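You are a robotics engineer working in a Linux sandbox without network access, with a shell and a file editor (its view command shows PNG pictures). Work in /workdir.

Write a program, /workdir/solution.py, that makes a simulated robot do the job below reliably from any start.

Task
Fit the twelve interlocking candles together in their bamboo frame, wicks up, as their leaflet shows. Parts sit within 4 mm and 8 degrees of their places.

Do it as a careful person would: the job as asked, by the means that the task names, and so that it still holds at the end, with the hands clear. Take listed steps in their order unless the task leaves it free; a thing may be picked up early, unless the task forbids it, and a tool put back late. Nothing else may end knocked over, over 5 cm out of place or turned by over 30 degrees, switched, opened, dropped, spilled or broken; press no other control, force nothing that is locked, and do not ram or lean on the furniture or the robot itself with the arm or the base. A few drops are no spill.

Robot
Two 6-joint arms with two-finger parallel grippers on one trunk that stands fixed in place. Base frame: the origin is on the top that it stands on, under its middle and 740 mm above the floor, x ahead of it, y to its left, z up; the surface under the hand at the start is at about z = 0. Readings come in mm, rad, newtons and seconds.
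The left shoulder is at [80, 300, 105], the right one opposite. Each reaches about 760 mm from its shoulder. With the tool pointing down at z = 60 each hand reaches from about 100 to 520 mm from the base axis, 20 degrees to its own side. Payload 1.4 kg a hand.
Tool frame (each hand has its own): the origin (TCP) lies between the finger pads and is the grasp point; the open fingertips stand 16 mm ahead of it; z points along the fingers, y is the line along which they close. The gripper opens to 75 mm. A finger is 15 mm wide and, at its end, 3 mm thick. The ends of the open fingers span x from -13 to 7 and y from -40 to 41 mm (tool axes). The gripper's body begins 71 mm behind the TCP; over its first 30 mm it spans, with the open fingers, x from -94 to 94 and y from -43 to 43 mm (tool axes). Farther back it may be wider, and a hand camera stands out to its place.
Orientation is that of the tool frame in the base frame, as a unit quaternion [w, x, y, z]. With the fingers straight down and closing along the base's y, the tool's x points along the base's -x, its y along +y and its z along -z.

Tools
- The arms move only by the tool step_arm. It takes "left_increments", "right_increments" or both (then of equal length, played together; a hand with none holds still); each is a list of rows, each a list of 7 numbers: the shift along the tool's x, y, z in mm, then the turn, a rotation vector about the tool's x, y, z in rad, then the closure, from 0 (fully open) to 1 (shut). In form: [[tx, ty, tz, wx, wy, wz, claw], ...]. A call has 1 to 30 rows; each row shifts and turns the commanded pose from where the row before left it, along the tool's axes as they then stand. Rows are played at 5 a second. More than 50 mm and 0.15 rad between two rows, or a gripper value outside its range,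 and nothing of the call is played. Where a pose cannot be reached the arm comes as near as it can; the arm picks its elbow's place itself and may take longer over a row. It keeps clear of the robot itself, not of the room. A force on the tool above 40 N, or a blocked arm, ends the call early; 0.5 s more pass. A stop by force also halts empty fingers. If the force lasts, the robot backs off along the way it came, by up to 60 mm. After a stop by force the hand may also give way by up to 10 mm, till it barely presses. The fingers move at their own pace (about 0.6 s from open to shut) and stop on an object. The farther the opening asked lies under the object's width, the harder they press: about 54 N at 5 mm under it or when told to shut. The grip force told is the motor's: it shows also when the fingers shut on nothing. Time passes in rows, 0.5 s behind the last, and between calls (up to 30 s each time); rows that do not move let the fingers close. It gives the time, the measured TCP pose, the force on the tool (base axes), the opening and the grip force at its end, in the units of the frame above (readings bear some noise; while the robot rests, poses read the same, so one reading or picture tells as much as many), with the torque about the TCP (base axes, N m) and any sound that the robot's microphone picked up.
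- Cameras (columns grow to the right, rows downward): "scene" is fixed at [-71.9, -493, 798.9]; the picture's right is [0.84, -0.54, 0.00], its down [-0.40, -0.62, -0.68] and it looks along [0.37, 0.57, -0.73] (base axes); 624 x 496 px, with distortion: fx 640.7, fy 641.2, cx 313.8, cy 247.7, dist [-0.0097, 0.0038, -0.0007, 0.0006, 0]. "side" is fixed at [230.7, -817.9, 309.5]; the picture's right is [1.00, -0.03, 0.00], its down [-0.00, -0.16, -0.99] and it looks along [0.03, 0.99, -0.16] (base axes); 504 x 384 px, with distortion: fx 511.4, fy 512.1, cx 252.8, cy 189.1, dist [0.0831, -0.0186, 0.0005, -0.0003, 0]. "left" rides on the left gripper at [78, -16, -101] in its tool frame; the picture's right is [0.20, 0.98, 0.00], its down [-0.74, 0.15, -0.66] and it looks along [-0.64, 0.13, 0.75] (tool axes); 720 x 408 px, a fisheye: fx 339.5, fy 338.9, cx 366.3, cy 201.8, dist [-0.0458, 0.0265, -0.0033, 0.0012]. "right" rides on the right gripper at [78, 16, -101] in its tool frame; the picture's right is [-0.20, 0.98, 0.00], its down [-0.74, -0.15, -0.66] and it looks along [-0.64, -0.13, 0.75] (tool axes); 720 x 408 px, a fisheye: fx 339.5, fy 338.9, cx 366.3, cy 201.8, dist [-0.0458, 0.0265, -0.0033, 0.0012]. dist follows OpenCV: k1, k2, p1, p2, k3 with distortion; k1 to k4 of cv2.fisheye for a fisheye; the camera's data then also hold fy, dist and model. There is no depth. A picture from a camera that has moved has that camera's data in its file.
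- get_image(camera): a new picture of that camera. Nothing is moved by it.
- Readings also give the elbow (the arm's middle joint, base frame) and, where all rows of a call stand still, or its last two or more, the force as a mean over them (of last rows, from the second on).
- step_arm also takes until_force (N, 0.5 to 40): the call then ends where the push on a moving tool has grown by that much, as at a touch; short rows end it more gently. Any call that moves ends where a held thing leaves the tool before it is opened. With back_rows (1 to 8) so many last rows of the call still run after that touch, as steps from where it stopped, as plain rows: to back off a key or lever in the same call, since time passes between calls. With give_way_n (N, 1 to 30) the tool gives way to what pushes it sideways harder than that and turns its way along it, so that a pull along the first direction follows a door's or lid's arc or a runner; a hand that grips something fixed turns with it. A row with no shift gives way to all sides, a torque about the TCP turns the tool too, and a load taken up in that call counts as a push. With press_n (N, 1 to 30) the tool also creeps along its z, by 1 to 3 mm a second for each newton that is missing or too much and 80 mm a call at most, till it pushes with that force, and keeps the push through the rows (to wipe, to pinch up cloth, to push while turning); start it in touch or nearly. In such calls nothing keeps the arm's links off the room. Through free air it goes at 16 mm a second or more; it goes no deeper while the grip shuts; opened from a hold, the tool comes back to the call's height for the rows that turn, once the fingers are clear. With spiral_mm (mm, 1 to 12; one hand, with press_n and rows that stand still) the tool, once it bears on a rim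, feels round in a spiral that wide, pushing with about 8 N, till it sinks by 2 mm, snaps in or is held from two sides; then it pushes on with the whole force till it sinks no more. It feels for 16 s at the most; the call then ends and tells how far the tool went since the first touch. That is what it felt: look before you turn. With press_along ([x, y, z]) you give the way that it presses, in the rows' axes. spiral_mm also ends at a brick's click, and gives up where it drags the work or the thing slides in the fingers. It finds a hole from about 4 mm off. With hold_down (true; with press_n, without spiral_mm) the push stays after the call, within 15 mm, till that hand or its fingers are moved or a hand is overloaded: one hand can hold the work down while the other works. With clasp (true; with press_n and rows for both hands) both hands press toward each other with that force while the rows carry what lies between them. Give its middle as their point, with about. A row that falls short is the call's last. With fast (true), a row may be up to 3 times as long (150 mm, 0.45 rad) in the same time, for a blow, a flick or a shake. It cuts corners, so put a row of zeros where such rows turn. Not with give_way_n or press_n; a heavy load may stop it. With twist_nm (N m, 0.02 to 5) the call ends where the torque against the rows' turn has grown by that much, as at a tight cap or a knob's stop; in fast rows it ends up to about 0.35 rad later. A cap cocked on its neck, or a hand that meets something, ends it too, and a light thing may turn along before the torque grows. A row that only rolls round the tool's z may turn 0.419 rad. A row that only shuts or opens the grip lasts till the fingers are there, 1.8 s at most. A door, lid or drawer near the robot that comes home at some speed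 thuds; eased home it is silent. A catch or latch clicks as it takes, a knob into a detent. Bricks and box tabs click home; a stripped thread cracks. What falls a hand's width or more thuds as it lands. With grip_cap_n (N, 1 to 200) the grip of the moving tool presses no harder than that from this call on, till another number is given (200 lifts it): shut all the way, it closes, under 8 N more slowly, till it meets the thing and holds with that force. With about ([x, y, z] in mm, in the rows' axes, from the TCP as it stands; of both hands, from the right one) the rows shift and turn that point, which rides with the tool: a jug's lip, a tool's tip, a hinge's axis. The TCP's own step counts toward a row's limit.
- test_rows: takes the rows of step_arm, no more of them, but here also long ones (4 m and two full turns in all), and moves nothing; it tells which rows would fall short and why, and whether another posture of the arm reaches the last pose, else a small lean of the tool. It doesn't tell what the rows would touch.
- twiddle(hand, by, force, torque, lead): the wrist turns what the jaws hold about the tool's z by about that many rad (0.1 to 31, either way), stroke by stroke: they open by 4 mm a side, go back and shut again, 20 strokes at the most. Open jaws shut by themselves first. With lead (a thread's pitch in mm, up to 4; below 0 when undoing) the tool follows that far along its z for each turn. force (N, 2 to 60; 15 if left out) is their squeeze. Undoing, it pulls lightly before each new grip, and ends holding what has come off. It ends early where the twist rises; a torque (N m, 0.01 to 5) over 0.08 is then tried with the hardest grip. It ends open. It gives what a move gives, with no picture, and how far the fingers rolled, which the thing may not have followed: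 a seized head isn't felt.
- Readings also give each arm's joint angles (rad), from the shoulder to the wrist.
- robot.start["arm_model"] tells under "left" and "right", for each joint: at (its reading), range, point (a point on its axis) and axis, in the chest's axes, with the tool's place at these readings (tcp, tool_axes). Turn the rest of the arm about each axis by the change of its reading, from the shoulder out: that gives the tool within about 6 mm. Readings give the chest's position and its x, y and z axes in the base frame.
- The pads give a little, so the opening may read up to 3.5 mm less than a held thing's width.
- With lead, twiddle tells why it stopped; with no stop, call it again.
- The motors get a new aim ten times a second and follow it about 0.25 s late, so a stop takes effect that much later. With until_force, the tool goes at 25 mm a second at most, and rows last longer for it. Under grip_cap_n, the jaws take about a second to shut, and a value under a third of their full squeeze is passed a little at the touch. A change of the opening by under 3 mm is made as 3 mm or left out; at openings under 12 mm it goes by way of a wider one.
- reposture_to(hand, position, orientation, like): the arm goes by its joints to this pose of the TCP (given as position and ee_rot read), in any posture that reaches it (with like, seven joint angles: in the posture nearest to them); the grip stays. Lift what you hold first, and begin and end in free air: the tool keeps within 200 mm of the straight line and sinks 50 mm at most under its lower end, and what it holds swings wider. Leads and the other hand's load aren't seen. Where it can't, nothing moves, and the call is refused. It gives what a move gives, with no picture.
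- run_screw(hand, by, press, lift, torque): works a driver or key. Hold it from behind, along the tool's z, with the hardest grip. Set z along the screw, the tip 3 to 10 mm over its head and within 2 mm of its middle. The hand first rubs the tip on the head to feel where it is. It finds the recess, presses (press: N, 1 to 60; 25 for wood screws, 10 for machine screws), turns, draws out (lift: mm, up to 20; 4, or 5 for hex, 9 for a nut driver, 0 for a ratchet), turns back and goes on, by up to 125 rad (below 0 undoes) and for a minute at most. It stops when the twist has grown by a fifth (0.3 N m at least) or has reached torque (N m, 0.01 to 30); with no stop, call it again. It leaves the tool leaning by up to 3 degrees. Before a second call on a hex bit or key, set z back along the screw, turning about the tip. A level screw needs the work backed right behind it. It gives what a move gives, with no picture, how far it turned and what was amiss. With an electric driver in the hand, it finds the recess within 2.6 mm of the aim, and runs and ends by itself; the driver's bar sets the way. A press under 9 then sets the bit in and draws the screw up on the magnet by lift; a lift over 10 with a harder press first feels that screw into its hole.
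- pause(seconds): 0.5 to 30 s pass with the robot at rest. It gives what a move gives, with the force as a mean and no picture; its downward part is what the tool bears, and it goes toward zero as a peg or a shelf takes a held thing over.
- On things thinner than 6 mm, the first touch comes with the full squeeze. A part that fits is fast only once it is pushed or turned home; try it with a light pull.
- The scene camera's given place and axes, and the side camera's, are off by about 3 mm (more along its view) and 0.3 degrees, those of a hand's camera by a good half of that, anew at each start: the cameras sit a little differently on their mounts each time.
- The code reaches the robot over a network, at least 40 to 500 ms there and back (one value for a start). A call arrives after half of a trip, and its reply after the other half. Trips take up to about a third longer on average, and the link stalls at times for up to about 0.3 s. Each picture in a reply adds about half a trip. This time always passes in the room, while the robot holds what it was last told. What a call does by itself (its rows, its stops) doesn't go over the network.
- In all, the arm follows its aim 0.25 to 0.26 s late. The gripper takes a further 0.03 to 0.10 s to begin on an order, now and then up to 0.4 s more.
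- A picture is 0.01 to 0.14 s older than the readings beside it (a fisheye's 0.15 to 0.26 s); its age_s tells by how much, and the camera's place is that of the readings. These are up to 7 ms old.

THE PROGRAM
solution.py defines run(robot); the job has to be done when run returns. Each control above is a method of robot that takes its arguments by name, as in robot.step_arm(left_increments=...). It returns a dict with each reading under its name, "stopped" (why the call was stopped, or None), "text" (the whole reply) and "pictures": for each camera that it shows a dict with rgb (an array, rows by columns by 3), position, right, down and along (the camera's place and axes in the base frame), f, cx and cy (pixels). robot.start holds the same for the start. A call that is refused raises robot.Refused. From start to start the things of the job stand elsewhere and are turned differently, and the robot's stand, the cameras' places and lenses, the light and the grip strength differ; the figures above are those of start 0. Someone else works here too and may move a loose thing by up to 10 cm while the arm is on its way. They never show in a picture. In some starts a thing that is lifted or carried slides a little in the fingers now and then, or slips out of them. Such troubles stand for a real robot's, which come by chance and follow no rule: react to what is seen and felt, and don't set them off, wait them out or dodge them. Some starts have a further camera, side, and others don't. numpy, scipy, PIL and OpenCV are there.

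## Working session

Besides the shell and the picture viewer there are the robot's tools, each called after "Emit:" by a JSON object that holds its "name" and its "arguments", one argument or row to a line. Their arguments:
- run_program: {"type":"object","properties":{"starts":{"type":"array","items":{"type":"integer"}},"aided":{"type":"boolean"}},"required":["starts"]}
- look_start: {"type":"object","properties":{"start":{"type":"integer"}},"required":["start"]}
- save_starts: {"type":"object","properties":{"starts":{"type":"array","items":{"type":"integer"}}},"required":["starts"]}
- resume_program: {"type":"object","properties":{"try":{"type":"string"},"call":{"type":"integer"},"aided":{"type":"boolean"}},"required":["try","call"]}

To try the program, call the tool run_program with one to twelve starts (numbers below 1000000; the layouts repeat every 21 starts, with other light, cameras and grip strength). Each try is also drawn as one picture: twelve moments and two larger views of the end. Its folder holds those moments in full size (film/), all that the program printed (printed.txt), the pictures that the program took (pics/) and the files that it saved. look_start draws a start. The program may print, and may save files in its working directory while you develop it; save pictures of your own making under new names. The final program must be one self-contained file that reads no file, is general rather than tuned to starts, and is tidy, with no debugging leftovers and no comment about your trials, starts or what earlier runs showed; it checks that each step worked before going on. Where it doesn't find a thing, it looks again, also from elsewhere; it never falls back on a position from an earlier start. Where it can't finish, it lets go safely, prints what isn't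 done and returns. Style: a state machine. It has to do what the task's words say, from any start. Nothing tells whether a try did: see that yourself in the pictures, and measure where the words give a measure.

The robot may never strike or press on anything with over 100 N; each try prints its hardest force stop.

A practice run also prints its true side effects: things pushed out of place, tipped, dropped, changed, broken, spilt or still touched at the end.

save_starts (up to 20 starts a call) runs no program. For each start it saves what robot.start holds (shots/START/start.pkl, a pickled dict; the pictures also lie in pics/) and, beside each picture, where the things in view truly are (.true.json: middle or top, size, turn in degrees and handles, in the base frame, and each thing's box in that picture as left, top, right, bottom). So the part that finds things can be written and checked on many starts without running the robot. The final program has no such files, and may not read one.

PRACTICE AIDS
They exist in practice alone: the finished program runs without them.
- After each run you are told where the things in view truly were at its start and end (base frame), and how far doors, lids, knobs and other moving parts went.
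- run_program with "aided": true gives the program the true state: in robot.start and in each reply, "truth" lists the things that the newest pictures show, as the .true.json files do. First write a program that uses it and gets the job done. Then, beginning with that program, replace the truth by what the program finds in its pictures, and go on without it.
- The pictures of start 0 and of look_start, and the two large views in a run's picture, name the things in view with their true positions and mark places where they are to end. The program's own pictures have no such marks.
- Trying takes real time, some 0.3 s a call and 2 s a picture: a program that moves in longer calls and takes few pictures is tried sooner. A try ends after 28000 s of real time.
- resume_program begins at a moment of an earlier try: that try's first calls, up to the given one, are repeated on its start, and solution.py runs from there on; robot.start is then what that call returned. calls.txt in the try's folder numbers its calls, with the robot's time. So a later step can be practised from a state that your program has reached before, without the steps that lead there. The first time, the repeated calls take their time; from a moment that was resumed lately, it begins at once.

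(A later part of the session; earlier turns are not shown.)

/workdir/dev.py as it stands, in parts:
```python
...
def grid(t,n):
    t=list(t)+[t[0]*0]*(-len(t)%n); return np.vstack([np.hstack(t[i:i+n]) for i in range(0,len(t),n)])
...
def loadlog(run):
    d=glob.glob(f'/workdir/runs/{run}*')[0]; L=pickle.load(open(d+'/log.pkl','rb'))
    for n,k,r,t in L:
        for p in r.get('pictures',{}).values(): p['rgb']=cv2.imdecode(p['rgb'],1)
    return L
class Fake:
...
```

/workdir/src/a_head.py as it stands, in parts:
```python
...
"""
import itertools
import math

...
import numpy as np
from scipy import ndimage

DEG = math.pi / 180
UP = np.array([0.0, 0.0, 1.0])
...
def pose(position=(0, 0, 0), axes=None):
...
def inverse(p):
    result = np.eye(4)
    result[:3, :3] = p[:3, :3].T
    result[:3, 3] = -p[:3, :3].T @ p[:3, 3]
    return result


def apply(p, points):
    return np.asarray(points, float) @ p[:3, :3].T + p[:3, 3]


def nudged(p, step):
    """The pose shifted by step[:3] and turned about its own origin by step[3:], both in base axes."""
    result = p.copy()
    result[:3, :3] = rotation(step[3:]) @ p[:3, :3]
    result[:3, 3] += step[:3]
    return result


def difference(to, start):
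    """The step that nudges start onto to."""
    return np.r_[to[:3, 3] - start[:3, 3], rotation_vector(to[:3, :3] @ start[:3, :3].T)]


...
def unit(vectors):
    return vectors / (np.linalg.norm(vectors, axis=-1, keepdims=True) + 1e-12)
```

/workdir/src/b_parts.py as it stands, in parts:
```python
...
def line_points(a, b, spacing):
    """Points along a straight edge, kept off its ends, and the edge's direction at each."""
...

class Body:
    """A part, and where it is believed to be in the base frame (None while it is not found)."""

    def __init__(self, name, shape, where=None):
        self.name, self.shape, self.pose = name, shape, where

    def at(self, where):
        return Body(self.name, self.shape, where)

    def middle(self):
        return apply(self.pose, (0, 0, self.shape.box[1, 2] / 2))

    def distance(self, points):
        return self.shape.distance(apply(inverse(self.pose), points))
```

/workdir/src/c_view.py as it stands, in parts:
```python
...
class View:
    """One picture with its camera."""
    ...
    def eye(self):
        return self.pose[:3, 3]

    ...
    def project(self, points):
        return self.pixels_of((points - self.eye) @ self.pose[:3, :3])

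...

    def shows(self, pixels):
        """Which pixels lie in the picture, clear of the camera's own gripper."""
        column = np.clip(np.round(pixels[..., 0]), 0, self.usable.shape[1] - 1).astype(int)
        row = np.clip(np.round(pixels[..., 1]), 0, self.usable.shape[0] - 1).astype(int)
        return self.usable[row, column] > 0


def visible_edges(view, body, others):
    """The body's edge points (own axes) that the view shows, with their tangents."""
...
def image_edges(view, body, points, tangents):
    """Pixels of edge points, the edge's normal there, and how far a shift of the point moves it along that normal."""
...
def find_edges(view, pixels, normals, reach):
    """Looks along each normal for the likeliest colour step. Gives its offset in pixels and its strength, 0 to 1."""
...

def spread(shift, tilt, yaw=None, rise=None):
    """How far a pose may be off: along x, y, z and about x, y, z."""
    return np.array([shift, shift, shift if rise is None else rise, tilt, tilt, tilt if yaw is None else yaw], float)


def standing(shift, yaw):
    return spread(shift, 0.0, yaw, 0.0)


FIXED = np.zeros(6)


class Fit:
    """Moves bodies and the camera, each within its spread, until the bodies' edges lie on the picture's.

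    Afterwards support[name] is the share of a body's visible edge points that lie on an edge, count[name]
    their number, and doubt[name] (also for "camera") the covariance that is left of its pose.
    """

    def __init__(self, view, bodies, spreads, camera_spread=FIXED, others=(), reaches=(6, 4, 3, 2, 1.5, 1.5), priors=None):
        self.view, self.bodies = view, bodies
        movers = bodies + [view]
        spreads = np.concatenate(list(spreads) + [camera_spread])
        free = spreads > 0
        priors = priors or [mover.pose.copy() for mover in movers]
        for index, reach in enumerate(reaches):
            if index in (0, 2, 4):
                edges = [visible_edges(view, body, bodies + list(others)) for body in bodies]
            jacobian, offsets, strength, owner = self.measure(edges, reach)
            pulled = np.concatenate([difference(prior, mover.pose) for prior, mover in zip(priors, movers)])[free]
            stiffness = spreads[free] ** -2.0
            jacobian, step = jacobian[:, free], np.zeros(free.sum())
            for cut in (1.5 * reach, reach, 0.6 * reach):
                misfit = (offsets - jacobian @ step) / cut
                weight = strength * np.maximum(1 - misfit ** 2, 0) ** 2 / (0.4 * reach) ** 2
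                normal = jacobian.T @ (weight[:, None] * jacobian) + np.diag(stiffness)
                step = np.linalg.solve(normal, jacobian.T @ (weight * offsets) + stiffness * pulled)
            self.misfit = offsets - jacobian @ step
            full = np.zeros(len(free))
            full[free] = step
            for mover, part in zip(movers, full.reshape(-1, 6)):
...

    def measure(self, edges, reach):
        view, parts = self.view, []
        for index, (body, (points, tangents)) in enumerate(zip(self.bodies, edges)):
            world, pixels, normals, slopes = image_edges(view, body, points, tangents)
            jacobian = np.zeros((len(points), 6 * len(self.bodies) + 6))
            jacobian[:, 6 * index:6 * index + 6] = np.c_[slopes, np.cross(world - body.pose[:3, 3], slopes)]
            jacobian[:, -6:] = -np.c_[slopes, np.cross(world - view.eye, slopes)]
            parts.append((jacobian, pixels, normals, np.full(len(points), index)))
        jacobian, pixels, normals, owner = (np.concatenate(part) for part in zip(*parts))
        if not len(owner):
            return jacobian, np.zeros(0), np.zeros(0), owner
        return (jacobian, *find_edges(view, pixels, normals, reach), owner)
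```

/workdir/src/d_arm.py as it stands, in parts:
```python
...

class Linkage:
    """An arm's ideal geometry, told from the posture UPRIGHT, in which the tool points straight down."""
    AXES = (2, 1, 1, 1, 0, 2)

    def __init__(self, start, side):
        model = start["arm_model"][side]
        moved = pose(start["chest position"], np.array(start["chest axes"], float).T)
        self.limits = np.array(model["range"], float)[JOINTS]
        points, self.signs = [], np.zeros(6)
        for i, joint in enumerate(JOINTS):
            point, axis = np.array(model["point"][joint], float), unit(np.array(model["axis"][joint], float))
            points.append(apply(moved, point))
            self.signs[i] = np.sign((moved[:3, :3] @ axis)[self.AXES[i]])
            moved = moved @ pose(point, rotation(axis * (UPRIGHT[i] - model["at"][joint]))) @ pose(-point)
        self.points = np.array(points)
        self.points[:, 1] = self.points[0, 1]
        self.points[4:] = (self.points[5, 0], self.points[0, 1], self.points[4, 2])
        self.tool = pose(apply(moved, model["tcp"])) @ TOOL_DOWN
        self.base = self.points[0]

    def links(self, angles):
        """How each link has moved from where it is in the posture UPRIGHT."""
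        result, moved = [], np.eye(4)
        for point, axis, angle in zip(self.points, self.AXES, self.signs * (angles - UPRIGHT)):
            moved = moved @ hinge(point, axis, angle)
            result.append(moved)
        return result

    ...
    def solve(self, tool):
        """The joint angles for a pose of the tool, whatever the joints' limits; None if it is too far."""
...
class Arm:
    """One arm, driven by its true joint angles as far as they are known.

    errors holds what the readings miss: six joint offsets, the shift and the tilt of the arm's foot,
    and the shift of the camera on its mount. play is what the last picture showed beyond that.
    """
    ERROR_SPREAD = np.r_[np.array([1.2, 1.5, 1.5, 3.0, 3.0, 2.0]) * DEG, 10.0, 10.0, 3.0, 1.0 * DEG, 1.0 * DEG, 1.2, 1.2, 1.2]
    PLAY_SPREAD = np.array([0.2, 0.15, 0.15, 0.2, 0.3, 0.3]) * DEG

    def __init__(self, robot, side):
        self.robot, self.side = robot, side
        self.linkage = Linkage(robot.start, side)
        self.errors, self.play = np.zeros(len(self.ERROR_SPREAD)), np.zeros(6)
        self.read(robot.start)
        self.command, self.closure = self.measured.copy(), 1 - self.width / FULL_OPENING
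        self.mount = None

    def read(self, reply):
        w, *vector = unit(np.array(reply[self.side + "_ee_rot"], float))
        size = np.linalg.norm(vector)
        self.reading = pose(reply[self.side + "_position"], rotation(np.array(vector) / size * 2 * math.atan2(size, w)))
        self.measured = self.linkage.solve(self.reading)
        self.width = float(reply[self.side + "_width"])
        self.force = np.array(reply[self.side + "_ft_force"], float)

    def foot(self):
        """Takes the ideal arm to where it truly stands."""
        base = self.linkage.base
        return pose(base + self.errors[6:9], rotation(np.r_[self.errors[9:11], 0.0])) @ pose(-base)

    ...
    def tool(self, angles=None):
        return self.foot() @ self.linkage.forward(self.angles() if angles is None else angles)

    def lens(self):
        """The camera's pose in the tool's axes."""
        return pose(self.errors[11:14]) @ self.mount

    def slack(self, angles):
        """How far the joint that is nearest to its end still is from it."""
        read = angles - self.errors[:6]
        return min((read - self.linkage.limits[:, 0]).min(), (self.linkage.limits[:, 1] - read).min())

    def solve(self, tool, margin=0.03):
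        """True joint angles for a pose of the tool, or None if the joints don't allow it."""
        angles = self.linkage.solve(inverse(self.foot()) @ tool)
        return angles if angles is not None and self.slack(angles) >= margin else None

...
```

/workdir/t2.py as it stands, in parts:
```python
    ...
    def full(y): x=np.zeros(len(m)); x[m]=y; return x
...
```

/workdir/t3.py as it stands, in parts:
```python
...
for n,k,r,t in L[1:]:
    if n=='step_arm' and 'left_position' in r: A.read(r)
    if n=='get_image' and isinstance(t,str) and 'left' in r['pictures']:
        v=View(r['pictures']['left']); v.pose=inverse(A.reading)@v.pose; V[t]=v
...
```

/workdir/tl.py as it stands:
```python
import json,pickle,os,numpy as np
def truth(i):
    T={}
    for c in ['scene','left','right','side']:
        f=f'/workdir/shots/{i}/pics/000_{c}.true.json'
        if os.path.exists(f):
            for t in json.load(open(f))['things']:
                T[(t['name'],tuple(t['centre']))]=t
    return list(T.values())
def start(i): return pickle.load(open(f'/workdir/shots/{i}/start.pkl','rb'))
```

View /workdir/v/a.png

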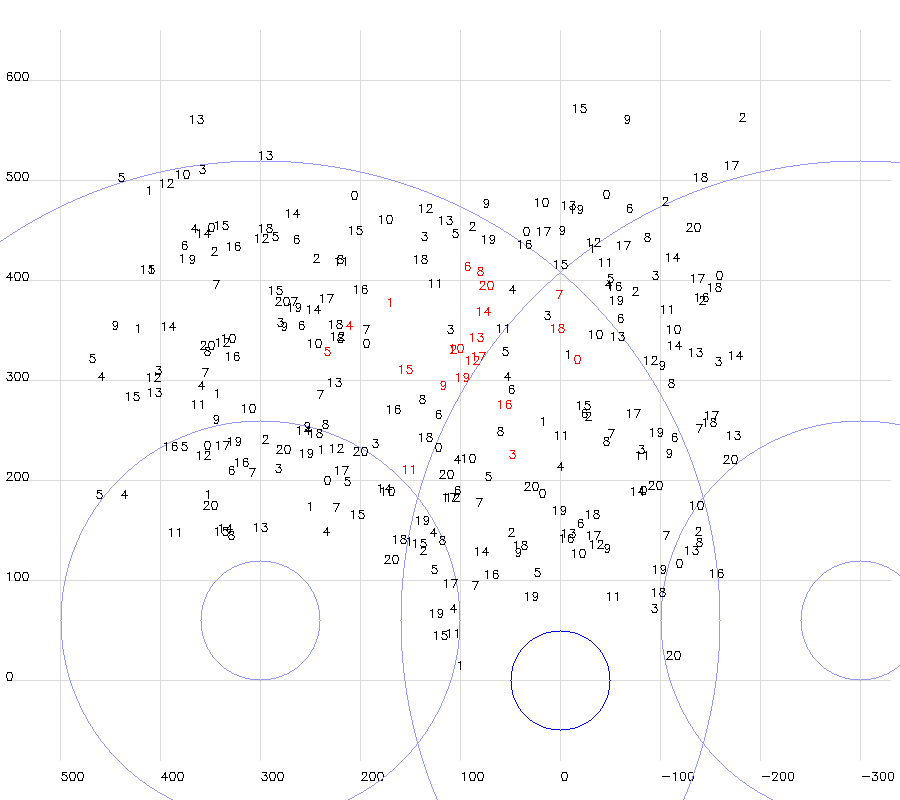

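View /workdir/v/b.png

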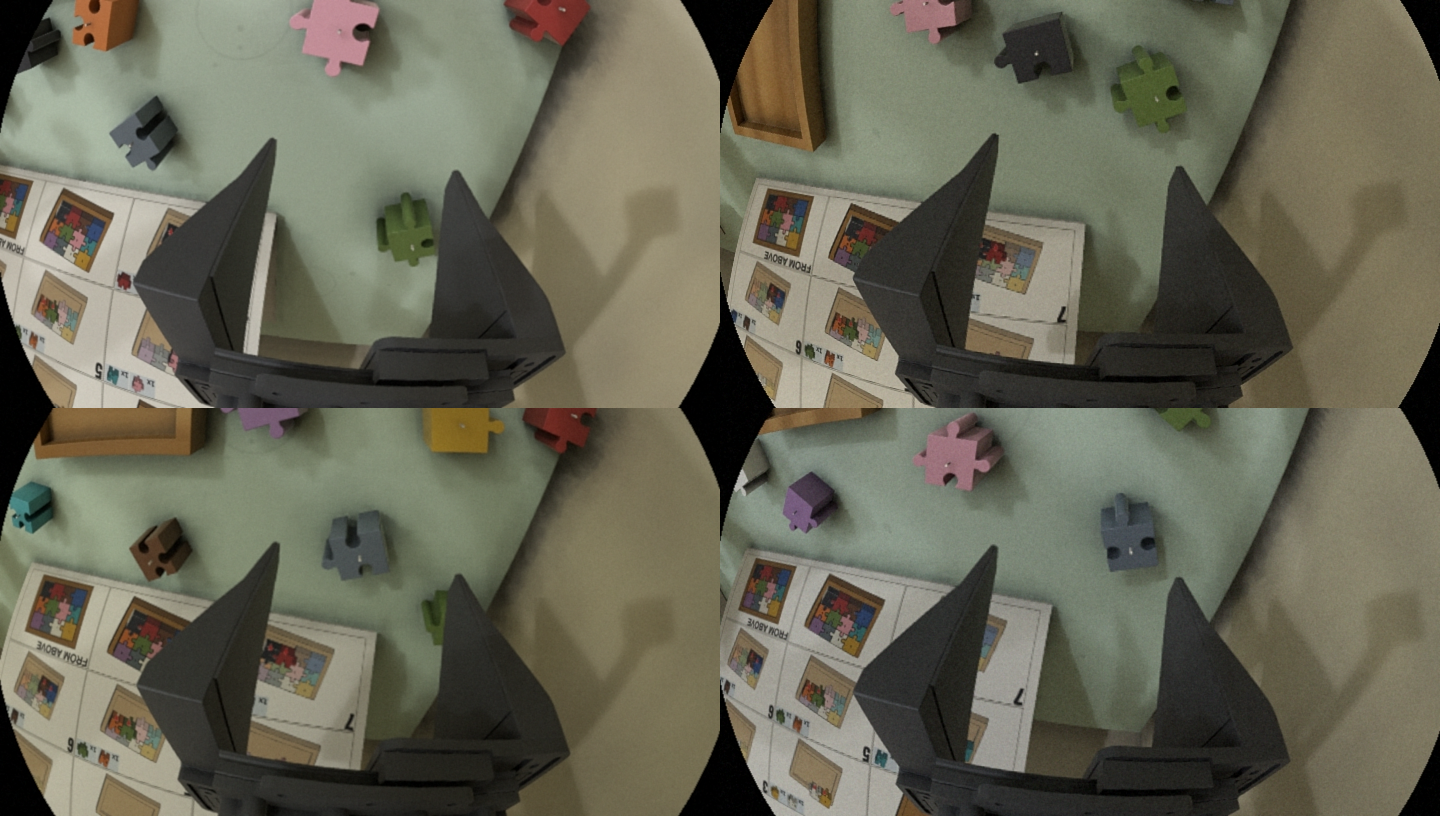

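```bash
cd /workdir
cat > t6.py <<'EOF'
from dev import *
views=[]
for i in range(40):
    s=start(i)
    for c in ('left','right'):
        A=Arm(Fake(s),c); v=View(s['pictures'][c]); v.pose=inverse(A.reading)@v.pose; views.append((v,A.width,c,i))
L=loadlog('006'); AA={c:Arm(Fake(L[0][2]),c) for c in ('left','right')}
for n,k,r,t in L[1:]:
    for c in AA:
        if n=='step_arm' and c+'_position' in r: AA[c].read(r)
        if n=='get_image' and t in('open55','open35','open20') and c in r['pictures']:
            v=View(r['pictures'][c]); v.pose=inverse(AA[c].reading)@v.pose; views.append((v,AA[c].width,c,0))
print(np.std([v.eye for v,w,c,i in views if c=='left'],0),np.mean([v.eye for v,w,c,i in views if c=='left'],0),np.mean([v.eye for v,w,c,i in views if c=='right'],0))
V=np.array([(7,2.3,15),(7,8,-12),(7,24,-53),(7,0,15.5),(-1,0,15.5),(-25,0,-15)],float); V0=V.copy()
E=[(0,1),(1,2),(4,5),(3,4)]
def pts(V,w):
    P=[];T=[]
    for s in (1,-1):
        for a,b in E:
            sh=np.linspace(.1,.9,14 if a!=3 else 4)[:,None]
            p=V[a]+sh*(V[b]-V[a]); P.append((p+[0,w/2,0])*[1,s,1]); T.append(np.tile(unit(V[b]-V[a])*[1,s,1],(len(p),1)))
    return np.vstack(P),np.vstack(T)
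keys=sorted({(c,i) for v,w,c,i in views}); D=np.zeros((len(keys),3)); I=Body('f',None,np.eye(4))
for reach in (10,10,8,6,6,4,4,3,3,2,2,2):
    n=V.size+D.size; N=np.zeros((n,n)); g=np.zeros(n); R=[]
    for v,w,c,i in views:
        k=keys.index((c,i)); P,T=pts(V,w); _,px,nr,sl=image_edges(v,I,P-D[k],T); o,st=find_edges(v,px,nr,reach)
        J=np.zeros((len(P),n))
        for j in range(V.size):
            V2=V.copy(); V2.flat[j]+=1; J[:,j]=((pts(V2,w)[0]-P)*sl).sum(1)
        J[:,V.size+3*k:V.size+3*k+3]=-sl
        W=st*np.maximum(1-(o/reach)**2,0)**2/.5**2/4; N+=J.T@(W[:,None]*J); g+=J.T@(W*o); R.append(o)
    pr=np.r_[np.full(V.size,1/1.5**2),np.full(D.size,1/1.5**2)]; pr[[10,13,16]]=100
    d=np.linalg.solve(N+np.diag(pr),g+pr*np.r_[(V0-V).ravel(),-D.ravel()]); V+=d[:V.size].reshape(-1,3); D+=d[V.size:].reshape(-1,3)
R=np.array(R); print(V); print(D.mean(0),D.std(0),np.abs(D).max(0)); print(np.median(np.abs(R),0).round(1))
print(D[:40].mean(0),D[40:].mean(0))
T=[]
for v,w,c,i in views[2:6]:
    im=cv2.resize(v.image[:,:,::-1].astype(np.uint8),None,fx=2,fy=2)
    for u in v.project(pts(V,w)[0]-D[keys.index((c,i))]): cv2.circle(im,tuple(np.round(((u+.5)*2-.5)*16).astype(int)),16,(0,0,255),-1,cv2.LINE_AA,4)
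    T.append(im[240:620,260:1160])
cv2.imwrite('v/a.png',grid(T,2))
EOF
python3 t6.py
```

```text
[0.58 0.69 0.19] [  77.74  -16.05 -101.05] [ 77.65  16.15 -99.87]
[[  6.73   2.8   15.09]
 [  6.78   7.5  -11.56]
 [  6.68  24.73 -52.7 ]
 [  6.73   0.08  15.67]
 [ -5.15  -0.09  15.13]
 [-27.65   0.41 -10.99]]
[ 0.1   0.27 -0.06] [1.34 1.17 1.35] [4.   2.79 4.05]
[0.1 0.1 0.1 0.1 0.1 0.2 0.1 0.1 0.1 0.1 0.1 0.1 0.1 0.1 0.2 0.1 0.1 0.1 0.1 0.2 0.2 0.2 0.2 0.2 0.3 0.3 0.3 0.3 0.2 0.2 0.2 0.2 0.2 0.3 0.4 0.4 0.3 0.3 0.2 0.1 0.2 0.3
 0.2 0.3 0.3 0.2 0.1 0.1 0.1 0.1 0.1 0.1 0.1 0.1 0.1 0.1 0.1 0.1 0.1 0.1 0.1 0.1 0.1 0.2 0.1 0.2 0.2 0.2 0.3 0.3 0.3 0.4 0.4 0.7 0.5 0.3 0.3 0.2 0.2 0.1 0.2 0.3 0.2 0.2
 0.2 0.3 0.4 0.5 0.3 0.3 0.3 0.3]
[0.08 0.21 0.46] [ 0.12  0.33 -0.58]
```

View /workdir/v/a.png

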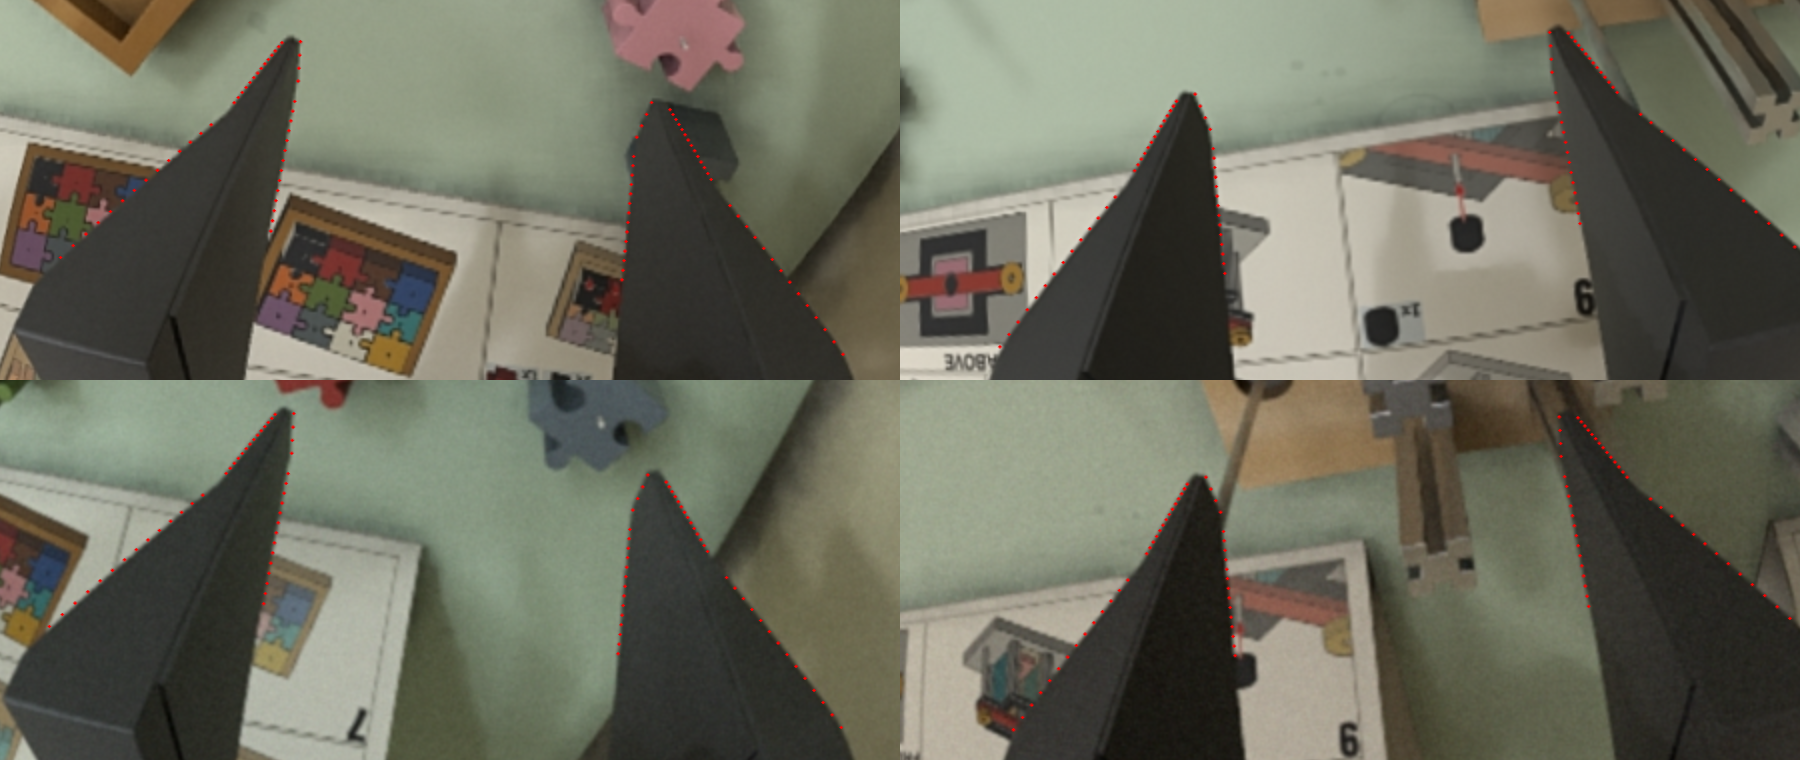

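```bash
cd /workdir
cat > t7.py <<'EOF'
from dev import *
s=start(0); A=Arm(Fake(s),'left'); print(A.linkage.points,A.linkage.tool[:3,3],A.linkage.limits,A.linkage.signs)
L=loadlog('005')
T=[r['pictures']['right']['rgb'][:,:,::-1] for n,k,r,t in L[1:] if n=='get_image']
T=[(255*(t/255.)**.6).astype(np.uint8) for t in T]
S=[cv2.resize((255*(start(i)['pictures']['side']['rgb'][:,:,::-1]/255.)**.6).astype(np.uint8),(720,549)) for i in (0,2)]
cv2.imwrite('v/a.png',np.vstack([grid(T[:2],2),np.hstack(S)]))
EOF
python3 t7.py
```

```text
[[ 60.   300.1   64.1 ]
 [ 80.   300.1  105.  ]
 [182.83 300.1  348.17]
 [433.53 300.1  376.1 ]
 [433.5  300.1  302.12]
 [433.5  300.1  302.12]] [389.47 300.06 135.8 ] [[-2.58  3.02]
 [-1.54  2.06]
 [ 0.03  3.05]
 [-1.54  1.54]
 [ 0.03  3.11]
 [-2.06  2.06]] [-1.  1.  1.  1.  1.  1.]
```

View /workdir/v/a.png

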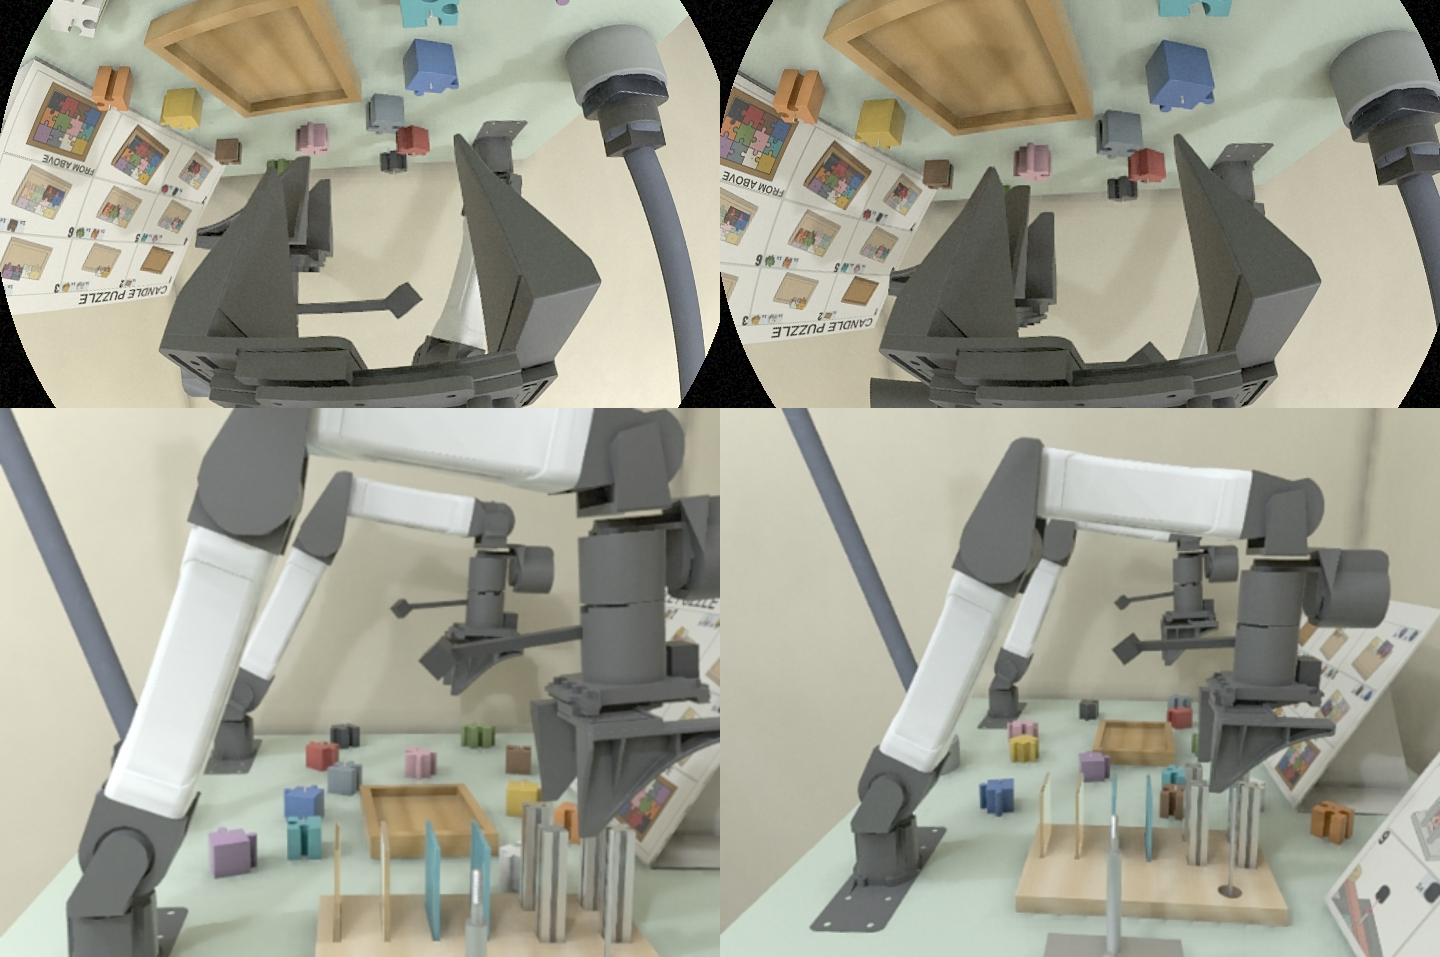

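```bash
cd /workdir && cat > t7.py <<'EOF'
from dev import *
def spheres(A,q,w):
    lk=A.linkage; base,sh,el,pi,wr=lk.points[:5]; M=lk.links(q); out=[]
    def chain(m,a,b,n,r):
        for p in np.linspace(a,b,n): out.append((*apply(m,p),r))
    chain(M[1],sh,el,7,42)
    chain(M[2],el+(10,0,55),pi,7,38)
    chain(M[3],wr+(50,0,0),wr+(82,0,0),2,42)
    T=M[5]@lk.tool
    chain(T,(-44,0,-190),(-44,0,-110),4,36)
    for y in (-30,0,30): chain(T,(-78,y,-86),(-10,y,-86),3,20)
    chain(T,(0,-6,-108),(55,-13,-103),4,10); chain(T,(80,-16,-103),(80,-16,-103),1,20)
    for s in (1,-1):
        for z,xb,th in ((16,-5,3),(2,-16,5),(-12,-28,8),(-32,-48,16),(-53,-94,25),(-70,-94,25)):
            for y in (0,th): chain(T,(xb,s*(w/2+y),z),(7,s*(w/2+y),z),2+int(-xb/25),1)
    return np.array(out)
T=[]
for i,c in ((2,'side'),(0,'side'),(5,'side'),(0,'scene')):
    s=start(i); v=View(s['pictures'][c]); im=cv2.resize((255*(v.image[:,:,::-1]/255.)**.6).astype(np.uint8),None,fx=2,fy=2,interpolation=cv2.INTER_CUBIC)
    for side in ('right',) if c=='side' else ('left',):
        A=Arm(Fake(s),side)
        for p in spheres(A,A.measured,75):
            u=v.project(p[:3]); r=p[3]*v.focal[0]/((p[:3]-v.eye)@v.pose[:3,2]); cv2.circle(im,tuple((u*2).astype(int)),int(2*r),(0,0,255),1,cv2.LINE_AA)
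    T.append(im[:640,108:1008])
cv2.imwrite('v/a.png',grid(T,2))
EOF
python3 t7.py
```

```text
(no output)
```

View /workdir/v/a.png

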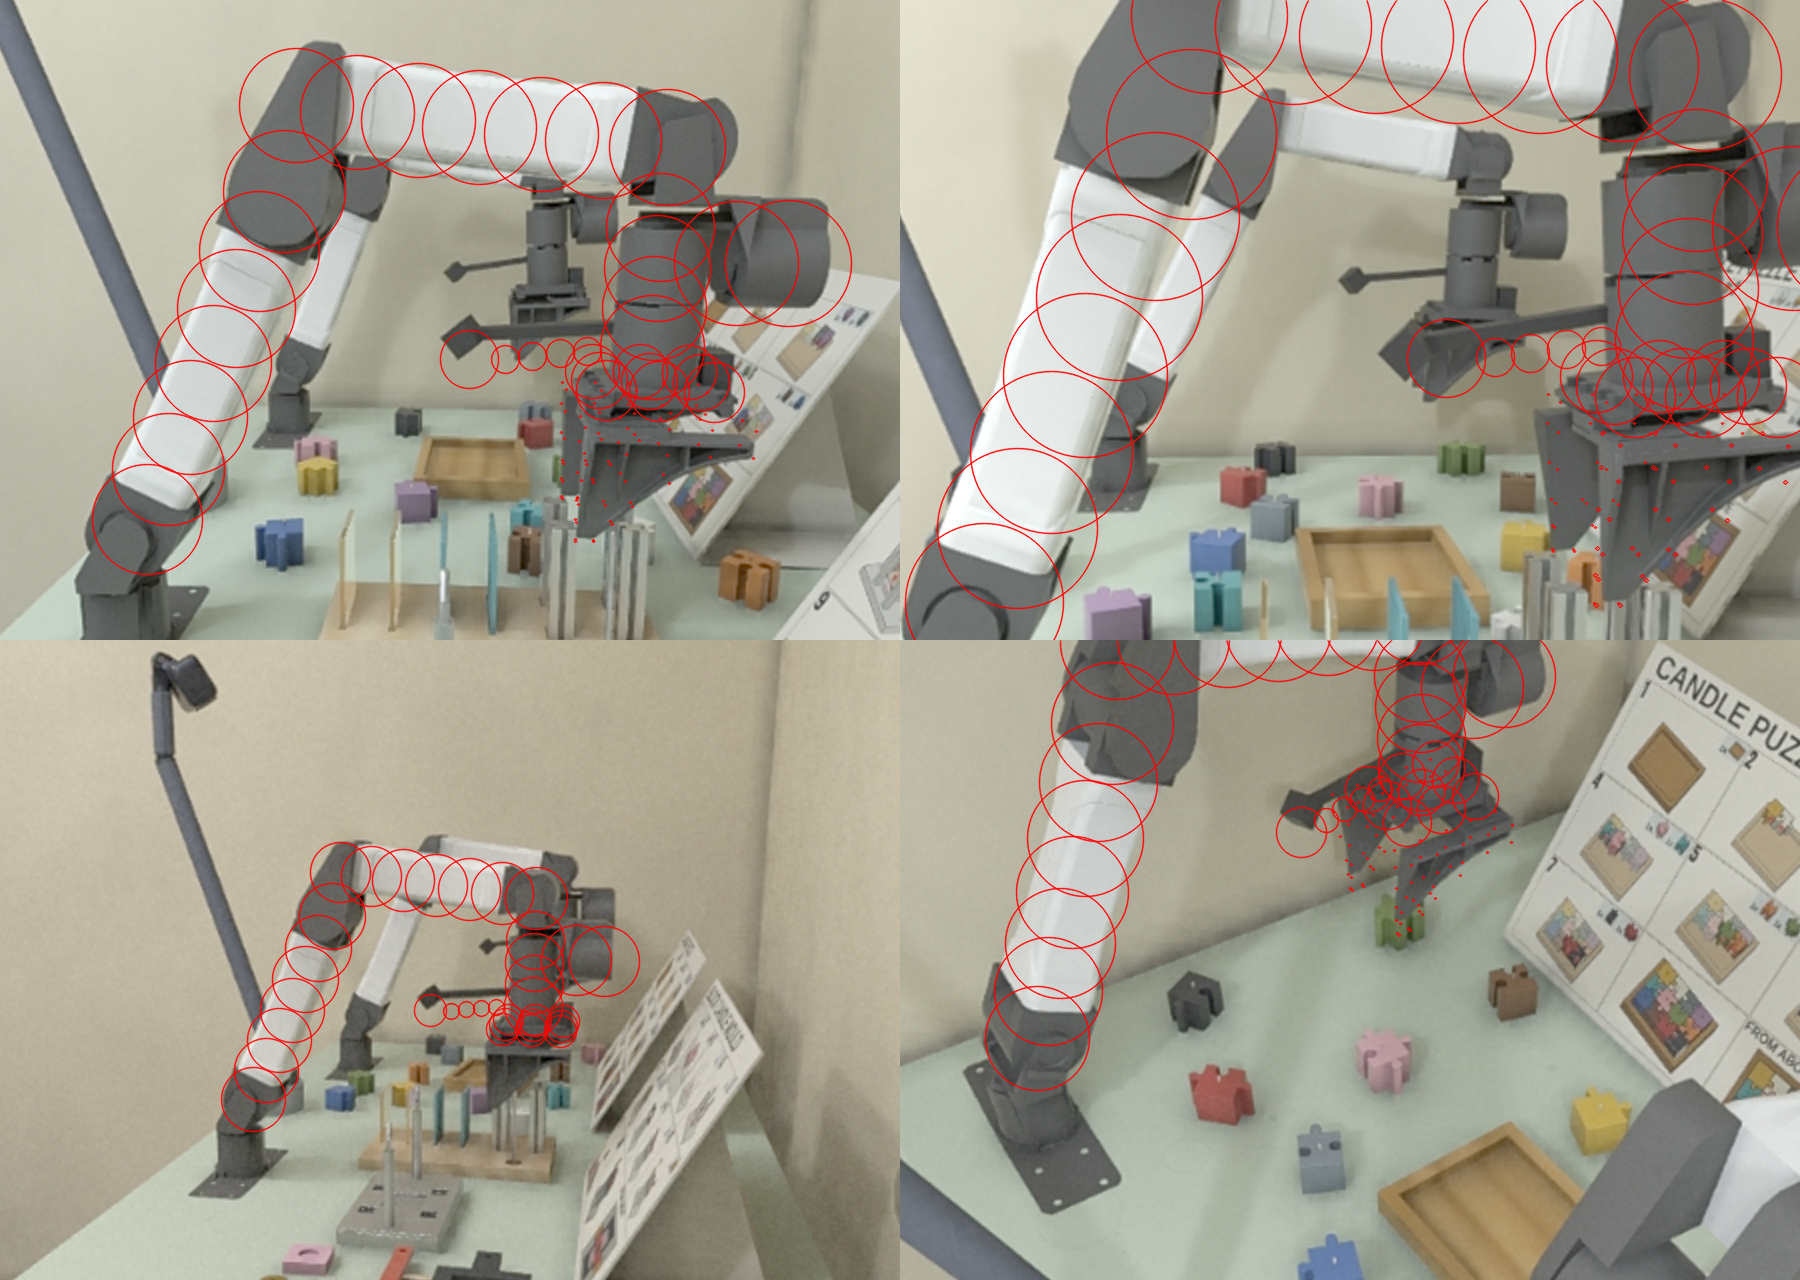

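```bash
cd /workdir && python3 - <<'EOF'
import re
s=open('src/b_parts.py').read()
s=s.replace('''class Body:
    """A part''','''# A finger's cross-sections in the tool's axes: z, the x of its back edge, and its thickness.
FINGER_FRONT, FINGER_TIP = 6.7, 15.6
FINGER = ((FINGER_TIP, -5.0, 2.7), (-11.5, -28.0, 7.5), (-32.0, -48.0, 16.0), (-52.7, -94.0, 24.7), (-70.0, -94.0, 24.7))


class FingersShape(Shape):
    """Both fingers at one opening, as far as their outline shows in the hand's own camera."""

    def __init__(self, opening):
        edges = []
        for sign in (-1, 1):
            outer = [(FINGER_FRONT, sign * (opening / 2 + thickness), z) for z, _, thickness in FINGER[:4]]
            pad = [(x, sign * opening / 2, z) for z, x, _ in FINGER[:2]]
            lines = [*zip(outer, outer[1:]), pad, (pad[0], (FINGER_FRONT, *pad[0][1:]))]
            edges += [line_points(a, b, 1.5) for a, b in lines]
        super().__init__(edges)

    def hides(self, eye, points):
        return np.zeros(len(points), bool)


class Body:
    """A part''')
open('src/b_parts.py','w').write(s)

s=open('src/c_view.py').read()
s=s.replace('''    def shows(self, pixels):''','''    def mask_gripper(self, opening):
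        """Leaves out what the hand's own gripper covers. The camera's pose has to be in the tool's axes."""
        pieces = [[(x, y, z) for x in np.linspace(-94, FINGER_FRONT, 5) for y in np.linspace(-1, 1, 9) * (opening / 2 + 25)
                   for z in (-66, -90)]]
        for sign in (-1, 1):
            rings = [[(x, sign * (opening / 2 + y), z) for x in (back, FINGER_FRONT) for y in (0, thickness)]
                     for z, back, thickness in FINGER]
            pieces += [a + b for a, b in zip(rings, rings[1:])]
        covered = np.zeros_like(self.usable)
        for piece in pieces:
            cv2.fillConvexPoly(covered, cv2.convexHull(self.project(np.array(piece)).astype(np.int32)), 1)
        self.usable[cv2.dilate(covered, np.ones((9, 9), np.uint8)) > 0] = 0

    def shows(self, pixels):''')
i=s.index('def spread(shift')
s=s[:i]+'''def spread(shift, tilt, yaw=None, rise=None):
    """The covariance of a pose that may be off by so much: along x, y, z and about x, y, z."""
    return np.diag([shift, shift, shift if rise is None else rise, tilt, tilt, tilt if yaw is None else yaw]) ** 2


def standing(shift, yaw):
    return spread(shift, 0.0, yaw, 0.0)


FIXED = np.zeros((6, 6))
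FINE, WIDE = (4, 3, 2, 1.5, 1.5), (8, 8, 6, 4, 3, 2, 1.5, 1.5)


class Fit:
    """Moves bodies and the camera until the bodies' edges lie on the picture's.

    The priors are the poses expected of the bodies and, last, of the camera, and the covariance is theirs.
    Afterwards support[name] is the share of a body's visible edge points that lie on an edge and count[name]
    their number; pull and stiffness tell what the picture adds to the priors.
    """

    def __init__(self, view, bodies, covariance, priors=None, others=(), reaches=FINE):
        self.view, self.bodies = view, bodies
        movers = bodies + [view]
        priors = priors or [mover.pose for mover in movers]
        identity = np.eye(len(covariance))
        for index, reach in enumerate(reaches):
            if index in (0, len(reaches) - 2):
                edges = [visible_edges(view, body, bodies + list(others)) for body in bodies]
            jacobian, offsets, strength, owner = self.measure(edges, reach)
            to_priors = np.concatenate([difference(prior, mover.pose) for prior, mover in zip(priors, movers)])
            misfit = offsets
            for cut in (1.5 * reach, reach, 0.6 * reach):
                weighted = jacobian.T * (strength * np.maximum(1 - (misfit / cut) ** 2, 0) ** 2 / (0.4 * reach) ** 2)
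                normal = weighted @ jacobian
                step = np.linalg.solve(identity + covariance @ normal, to_priors + covariance @ (weighted @ offsets))
                misfit = offsets - jacobian @ step
            for mover, part in zip(movers, step.reshape(-1, 6)):
                mover.pose = nudged(mover.pose, part)
        self.pull = weighted @ misfit
        self.stiffness = np.linalg.solve(identity + normal @ covariance, normal)
        on_edge = (np.abs(misfit) < 0.7) * np.minimum(2 * strength, 1)
        self.count = {body.name: int((owner == i).sum()) for i, body in enumerate(bodies)}
        self.support = {body.name: float(on_edge[owner == i].sum()) / max(self.count[body.name], 1)
                        for i, body in enumerate(bodies)}

'''+s[s.index('    def measure(self'):]
open('src/c_view.py','w').write(s)

s=open('src/d_arm.py').read()
s=s.replace('''        self.base = self.points[0]

''','''        self.base = self.points[0]
        shoulder, elbow, pitch, wrist = self.points[1:5]
        self.balls = [(1, ball_chain(shoulder, elbow, 7, 42)), (2, ball_chain(elbow + (10, 0, 60), pitch, 7, 40)),
                      (3, ball_chain(wrist + (45, 0, 0), wrist + (78, 0, 0), 2, 42))]

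''')
s=s.replace('''class Linkage:''','''def ball_chain(a, b, count, radius):
    return np.c_[np.linspace(a, b, count), np.full(count, radius)]


def moved_balls(p, balls):
    return np.c_[apply(p, balls[:, :3]), balls[:, 3]]


@functools.lru_cache(maxsize=None)
def hand_balls(side, opening):
    """Balls (x, y, z, radius) that cover the hand, in the tool's axes."""
    camera = -17 if side == "left" else 17
    chains = [ball_chain((-44, 0, -190), (-44, 0, -110), 4, 36), ball_chain((0, camera / 3, -118), (60, camera, -115), 4, 10),
              [(86, camera, -111, 20)], *(ball_chain((-78, y, -86), (-10, y, -86), 3, 20) for y in (-30, 0, 30))]
    for z, back, thickness in (*FINGER, (2.0, -16.5, 5.1)):
        for y in (opening / 2, opening / 2 + thickness):
            chains += [ball_chain((back, sign * y, z), (FINGER_FRONT, sign * y, z), 2 + int(-back / 25), 0) for sign in (-1, 1)]
    return np.vstack(chains)


class Linkage:''')
s=s.replace('''    errors holds what the readings miss: six joint offsets, the shift and the tilt of the arm's foot,
    and the shift of the camera on its mount. play is what the last picture showed beyond that.
''','''    errors holds what the readings miss: six joint offsets, and the shift and the tilt of the arm's foot.
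    play is what the last picture showed beyond that. lens is the camera's pose in the tool's axes.
''')
s=s.replace("10.0, 10.0, 3.0, 1.0 * DEG, 1.0 * DEG, 1.2, 1.2, 1.2]","10.0, 10.0, 3.0, 1.0 * DEG, 1.0 * DEG]")
s=s.replace("self.mount = None","self.lens = None")
s=s.replace('''    def lens(self):
        """The camera's pose in the tool's axes."""
        return pose(self.errors[11:14]) @ self.mount
''','''    def balls(self, angles, opening):
        """Balls that cover the arm and its hand."""
        links = self.linkage.links(angles)
        parts = [moved_balls(links[link], balls) for link, balls in self.linkage.balls]
        parts.append(moved_balls(links[-1] @ self.linkage.tool, hand_balls(self.side, round(opening))))
        return moved_balls(self.foot(), np.vstack(parts))

    def calibrate(self, picture):
        """Finds the camera's place on the hand from where the open fingers lie in its picture."""
        view = View(picture)
        view.pose = inverse(self.reading) @ view.pose
        fingers = Body("fingers", FingersShape(self.width), np.eye(4))
        fit = Fit(view, [fingers], block_diag(FIXED, spread(2.0, 0.0)), reaches=(12, 12) + WIDE)
        self.lens = view.pose
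        return fit.support["fingers"] > 0.6
''')
open('src/d_arm.py','w').write(s)
s=open('src/a_head.py').read()
s=s.replace("import itertools\n","import functools\nimport itertools\n").replace("from scipy import ndimage\n","from scipy import ndimage\nfrom scipy.linalg import block_diag\n")
open('src/a_head.py','w').write(s)
EOF
cat > t8.py <<'EOF'
from dev import *
for i in range(40):
    s=start(i)
    for c in ('left','right'):
        A=Arm(Fake(s),c); ok=A.calibrate(s['pictures'][c])
        if not ok or i<4: print(i,c,ok,A.lens[:3,3])
s=start(0); AR={c:Arm(Fake(s),c) for c in ('left','right')}; VV={}
for c,A in AR.items():
    A.calibrate(s['pictures'][c]); v=View(s['pictures'][c]); v.pose=A.lens; v.mask_gripper(0); v.usable=cv2.erode(v.usable,np.ones((41,41),np.uint8)); VV[c]=v
G=np.array([(x,y,25) for x in range(0,640,20) for y in range(-260,520,20) if np.hypot(x,y)>75 and np.hypot(x-60,abs(y)-300)>80 and (x>90 or abs(y)<160)],float)
def ok(c,q):
    A=AR[c]
    if A.slack(q)<.03: return False
    b=A.balls(q,0); far=b[np.hypot(b[:,0]-60,np.abs(b[:,1])-300)>70]
    if (b[:,1]+b[:,3]).max()>385 or (b[:,0]+b[:,3]).max()>480: return False
    if (b[16:,2]-b[16:,3]).min()<(165 if (b[:,1]-b[:,3]).min()<-80 else 120): return False
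    if (np.hypot(b[:,0],b[:,1])-b[:,3]).min()<70: return False
    if (b[:,1]*(1 if c=='left' else -1)-b[:,3]).min()<-120: return False
    h=b[16:]; u=b[:6]
    return (np.linalg.norm(h[:,None,:3]-u[None,:,:3],axis=2)-h[:,3:]-u[:,3]).min()>25
def qual(c,q):
    A=AR[c]; v=VV[c]; v.pose=A.tool(q)@A.lens; d=G-v.eye; D=np.linalg.norm(d,axis=1); r=d/D[:,None]
    vis=v.shows(v.project(G)); b=np.vstack([A.balls(q,0)[:14],[(60,300,40,50),(60,-300,40,50),(0,0,30,50)]])
    t=np.clip(r@(b[:,:3]-v.eye).T,0,D[:,None]); vis&=(np.linalg.norm(v.eye+r[:,None]*t[...,None]-b[:,:3],axis=2)>b[:,3]+10).all(1)
    return vis*np.clip(340/D*(-r[:,2])**.7/.95,0,1)**2
rng=np.random.default_rng(0); C=[]
while len(C)<5000:
    c=rng.choice(['left','left','right']); q=np.round(np.array([rng.uniform(-.3,1.4),rng.uniform(-.6,.6),rng.uniform(1.1,2.3),1.45,rng.uniform(.8,2.35),rng.uniform(-1.9,1.9)])/.05)*.05
    if c=='right': q[0]*=-1
    if ok(c,q): C.append((c,q,qual(c,q)))
Q=np.array([c[2] for c in C])
def score(S):
    s=np.sort(S,axis=0); return (np.sqrt(s[-1]+.01)+.45*np.sqrt(s[-2]+.01)).mean()
sides=['left']*6+['right']*3
pick=[next(i for i in range(k*10,5000) if C[i][0]==sd) for k,sd in enumerate(sides)]
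for it in range(4):
    for k,sd in enumerate(sides):
        rest=np.sort(Q[[p for j,p in enumerate(pick) if j!=k]],axis=0); a,b=rest[-1],rest[-2]
        sc=(np.sqrt(np.maximum(Q,a)+.01)+.45*np.sqrt(np.maximum(np.minimum(Q,a),b)+.01)).mean(1)-np.array([c[0]!=sd for c in C])
        pick[k]=sc.argmax()
    print(score(Q[pick]))
for p in sorted(pick,key=lambda p:(C[p][0],abs(C[p][1][0]))):
    c,q,_=C[p]; T=AR[c].tool(q); Cm=T@AR[c].lens; print(c,q,'tcp',T[:3,3].round(),'cam',Cm[:3,3].round(),Cm[:3,2])
im=np.full((700,1700,3),255,np.uint8); s=np.sort(Q[pick],axis=0)
for g,a,b in zip(G,s[-1],s[-2]):
    for o,val in ((0,a),(850,b)): cv2.circle(im,(int(540-g[1]+o),int(660-g[0])),9,(0,int(255*val),int(255*(1-val))),-1)
cv2.imwrite('v/a.png',im)
EOF
time python3 t8.py
```

```text
0 left True [ 76.94 -15.61 -99.39]
0 right True [ 76.78  17.09 -98.8 ]
1 left True [ 79.18 -16.99 -99.96]
1 right True [ 77.02  16.39 -99.77]
2 left True [ 77.48 -15.35 -99.89]
2 right True [  78.5    14.27 -100.44]
3 left True [  79.53  -15.19 -100.13]
3 right True [ 78.33  17.   -99.13]
1.289235335251305
1.322794557754892
1.3254583599444694
1.3254583599444694
left [-0.1   0.15  1.7   1.45  0.85  1.25] tcp [344. 187. 189.] cam [353. 195. 315.] [-0.08 -0.01 -1.  ]
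left [ 0.25  0.05  1.8   1.45  2.05 -1.  ] tcp [309. 349. 161.] cam [276. 362. 282.] [ 0.29 -0.15 -0.95]
left [ 0.3   0.05  1.75  1.45  2.2  -1.65] tcp [356. 348. 190.] cam [362. 351. 316.] [-0.05 -0.07 -1.  ]
left [ 0.75 -0.15  2.15  1.45  2.3  -1.8 ] tcp [294. 278. 154.] cam [318. 244. 274.] [-0.23  0.23 -0.95]
left [ 0.85  0.55  1.1   1.45  2.2  -1.6 ] tcp [435.  76. 188.] cam [425.  92. 313.] [ 0.04 -0.17 -0.98]
left [0.85 0.3  1.5  1.45 0.8  0.75] tcp [154. -16. 192.] cam [150.  24. 312.] [ 0.08 -0.3  -0.95]
right [-0.15  0.1   1.4   1.45  1.15  1.75] tcp [ 406. -244.  242.] cam [ 417. -219.  366.] [-0.1  -0.24 -0.97]
right [ 0.2  -0.15  1.9   1.45  0.95  1.7 ] tcp [ 256. -125.  198.] cam [ 289. -116.  319.] [-0.25 -0.12 -0.96]
right [0.25 0.05 1.6  1.45 1.1  1.2 ] tcp [ 299. -123.  205.] cam [ 276. -104.  328.] [ 0.2  -0.19 -0.96]
real	0m11.104s
user	0m10.532s
sys	0m0.660s
```

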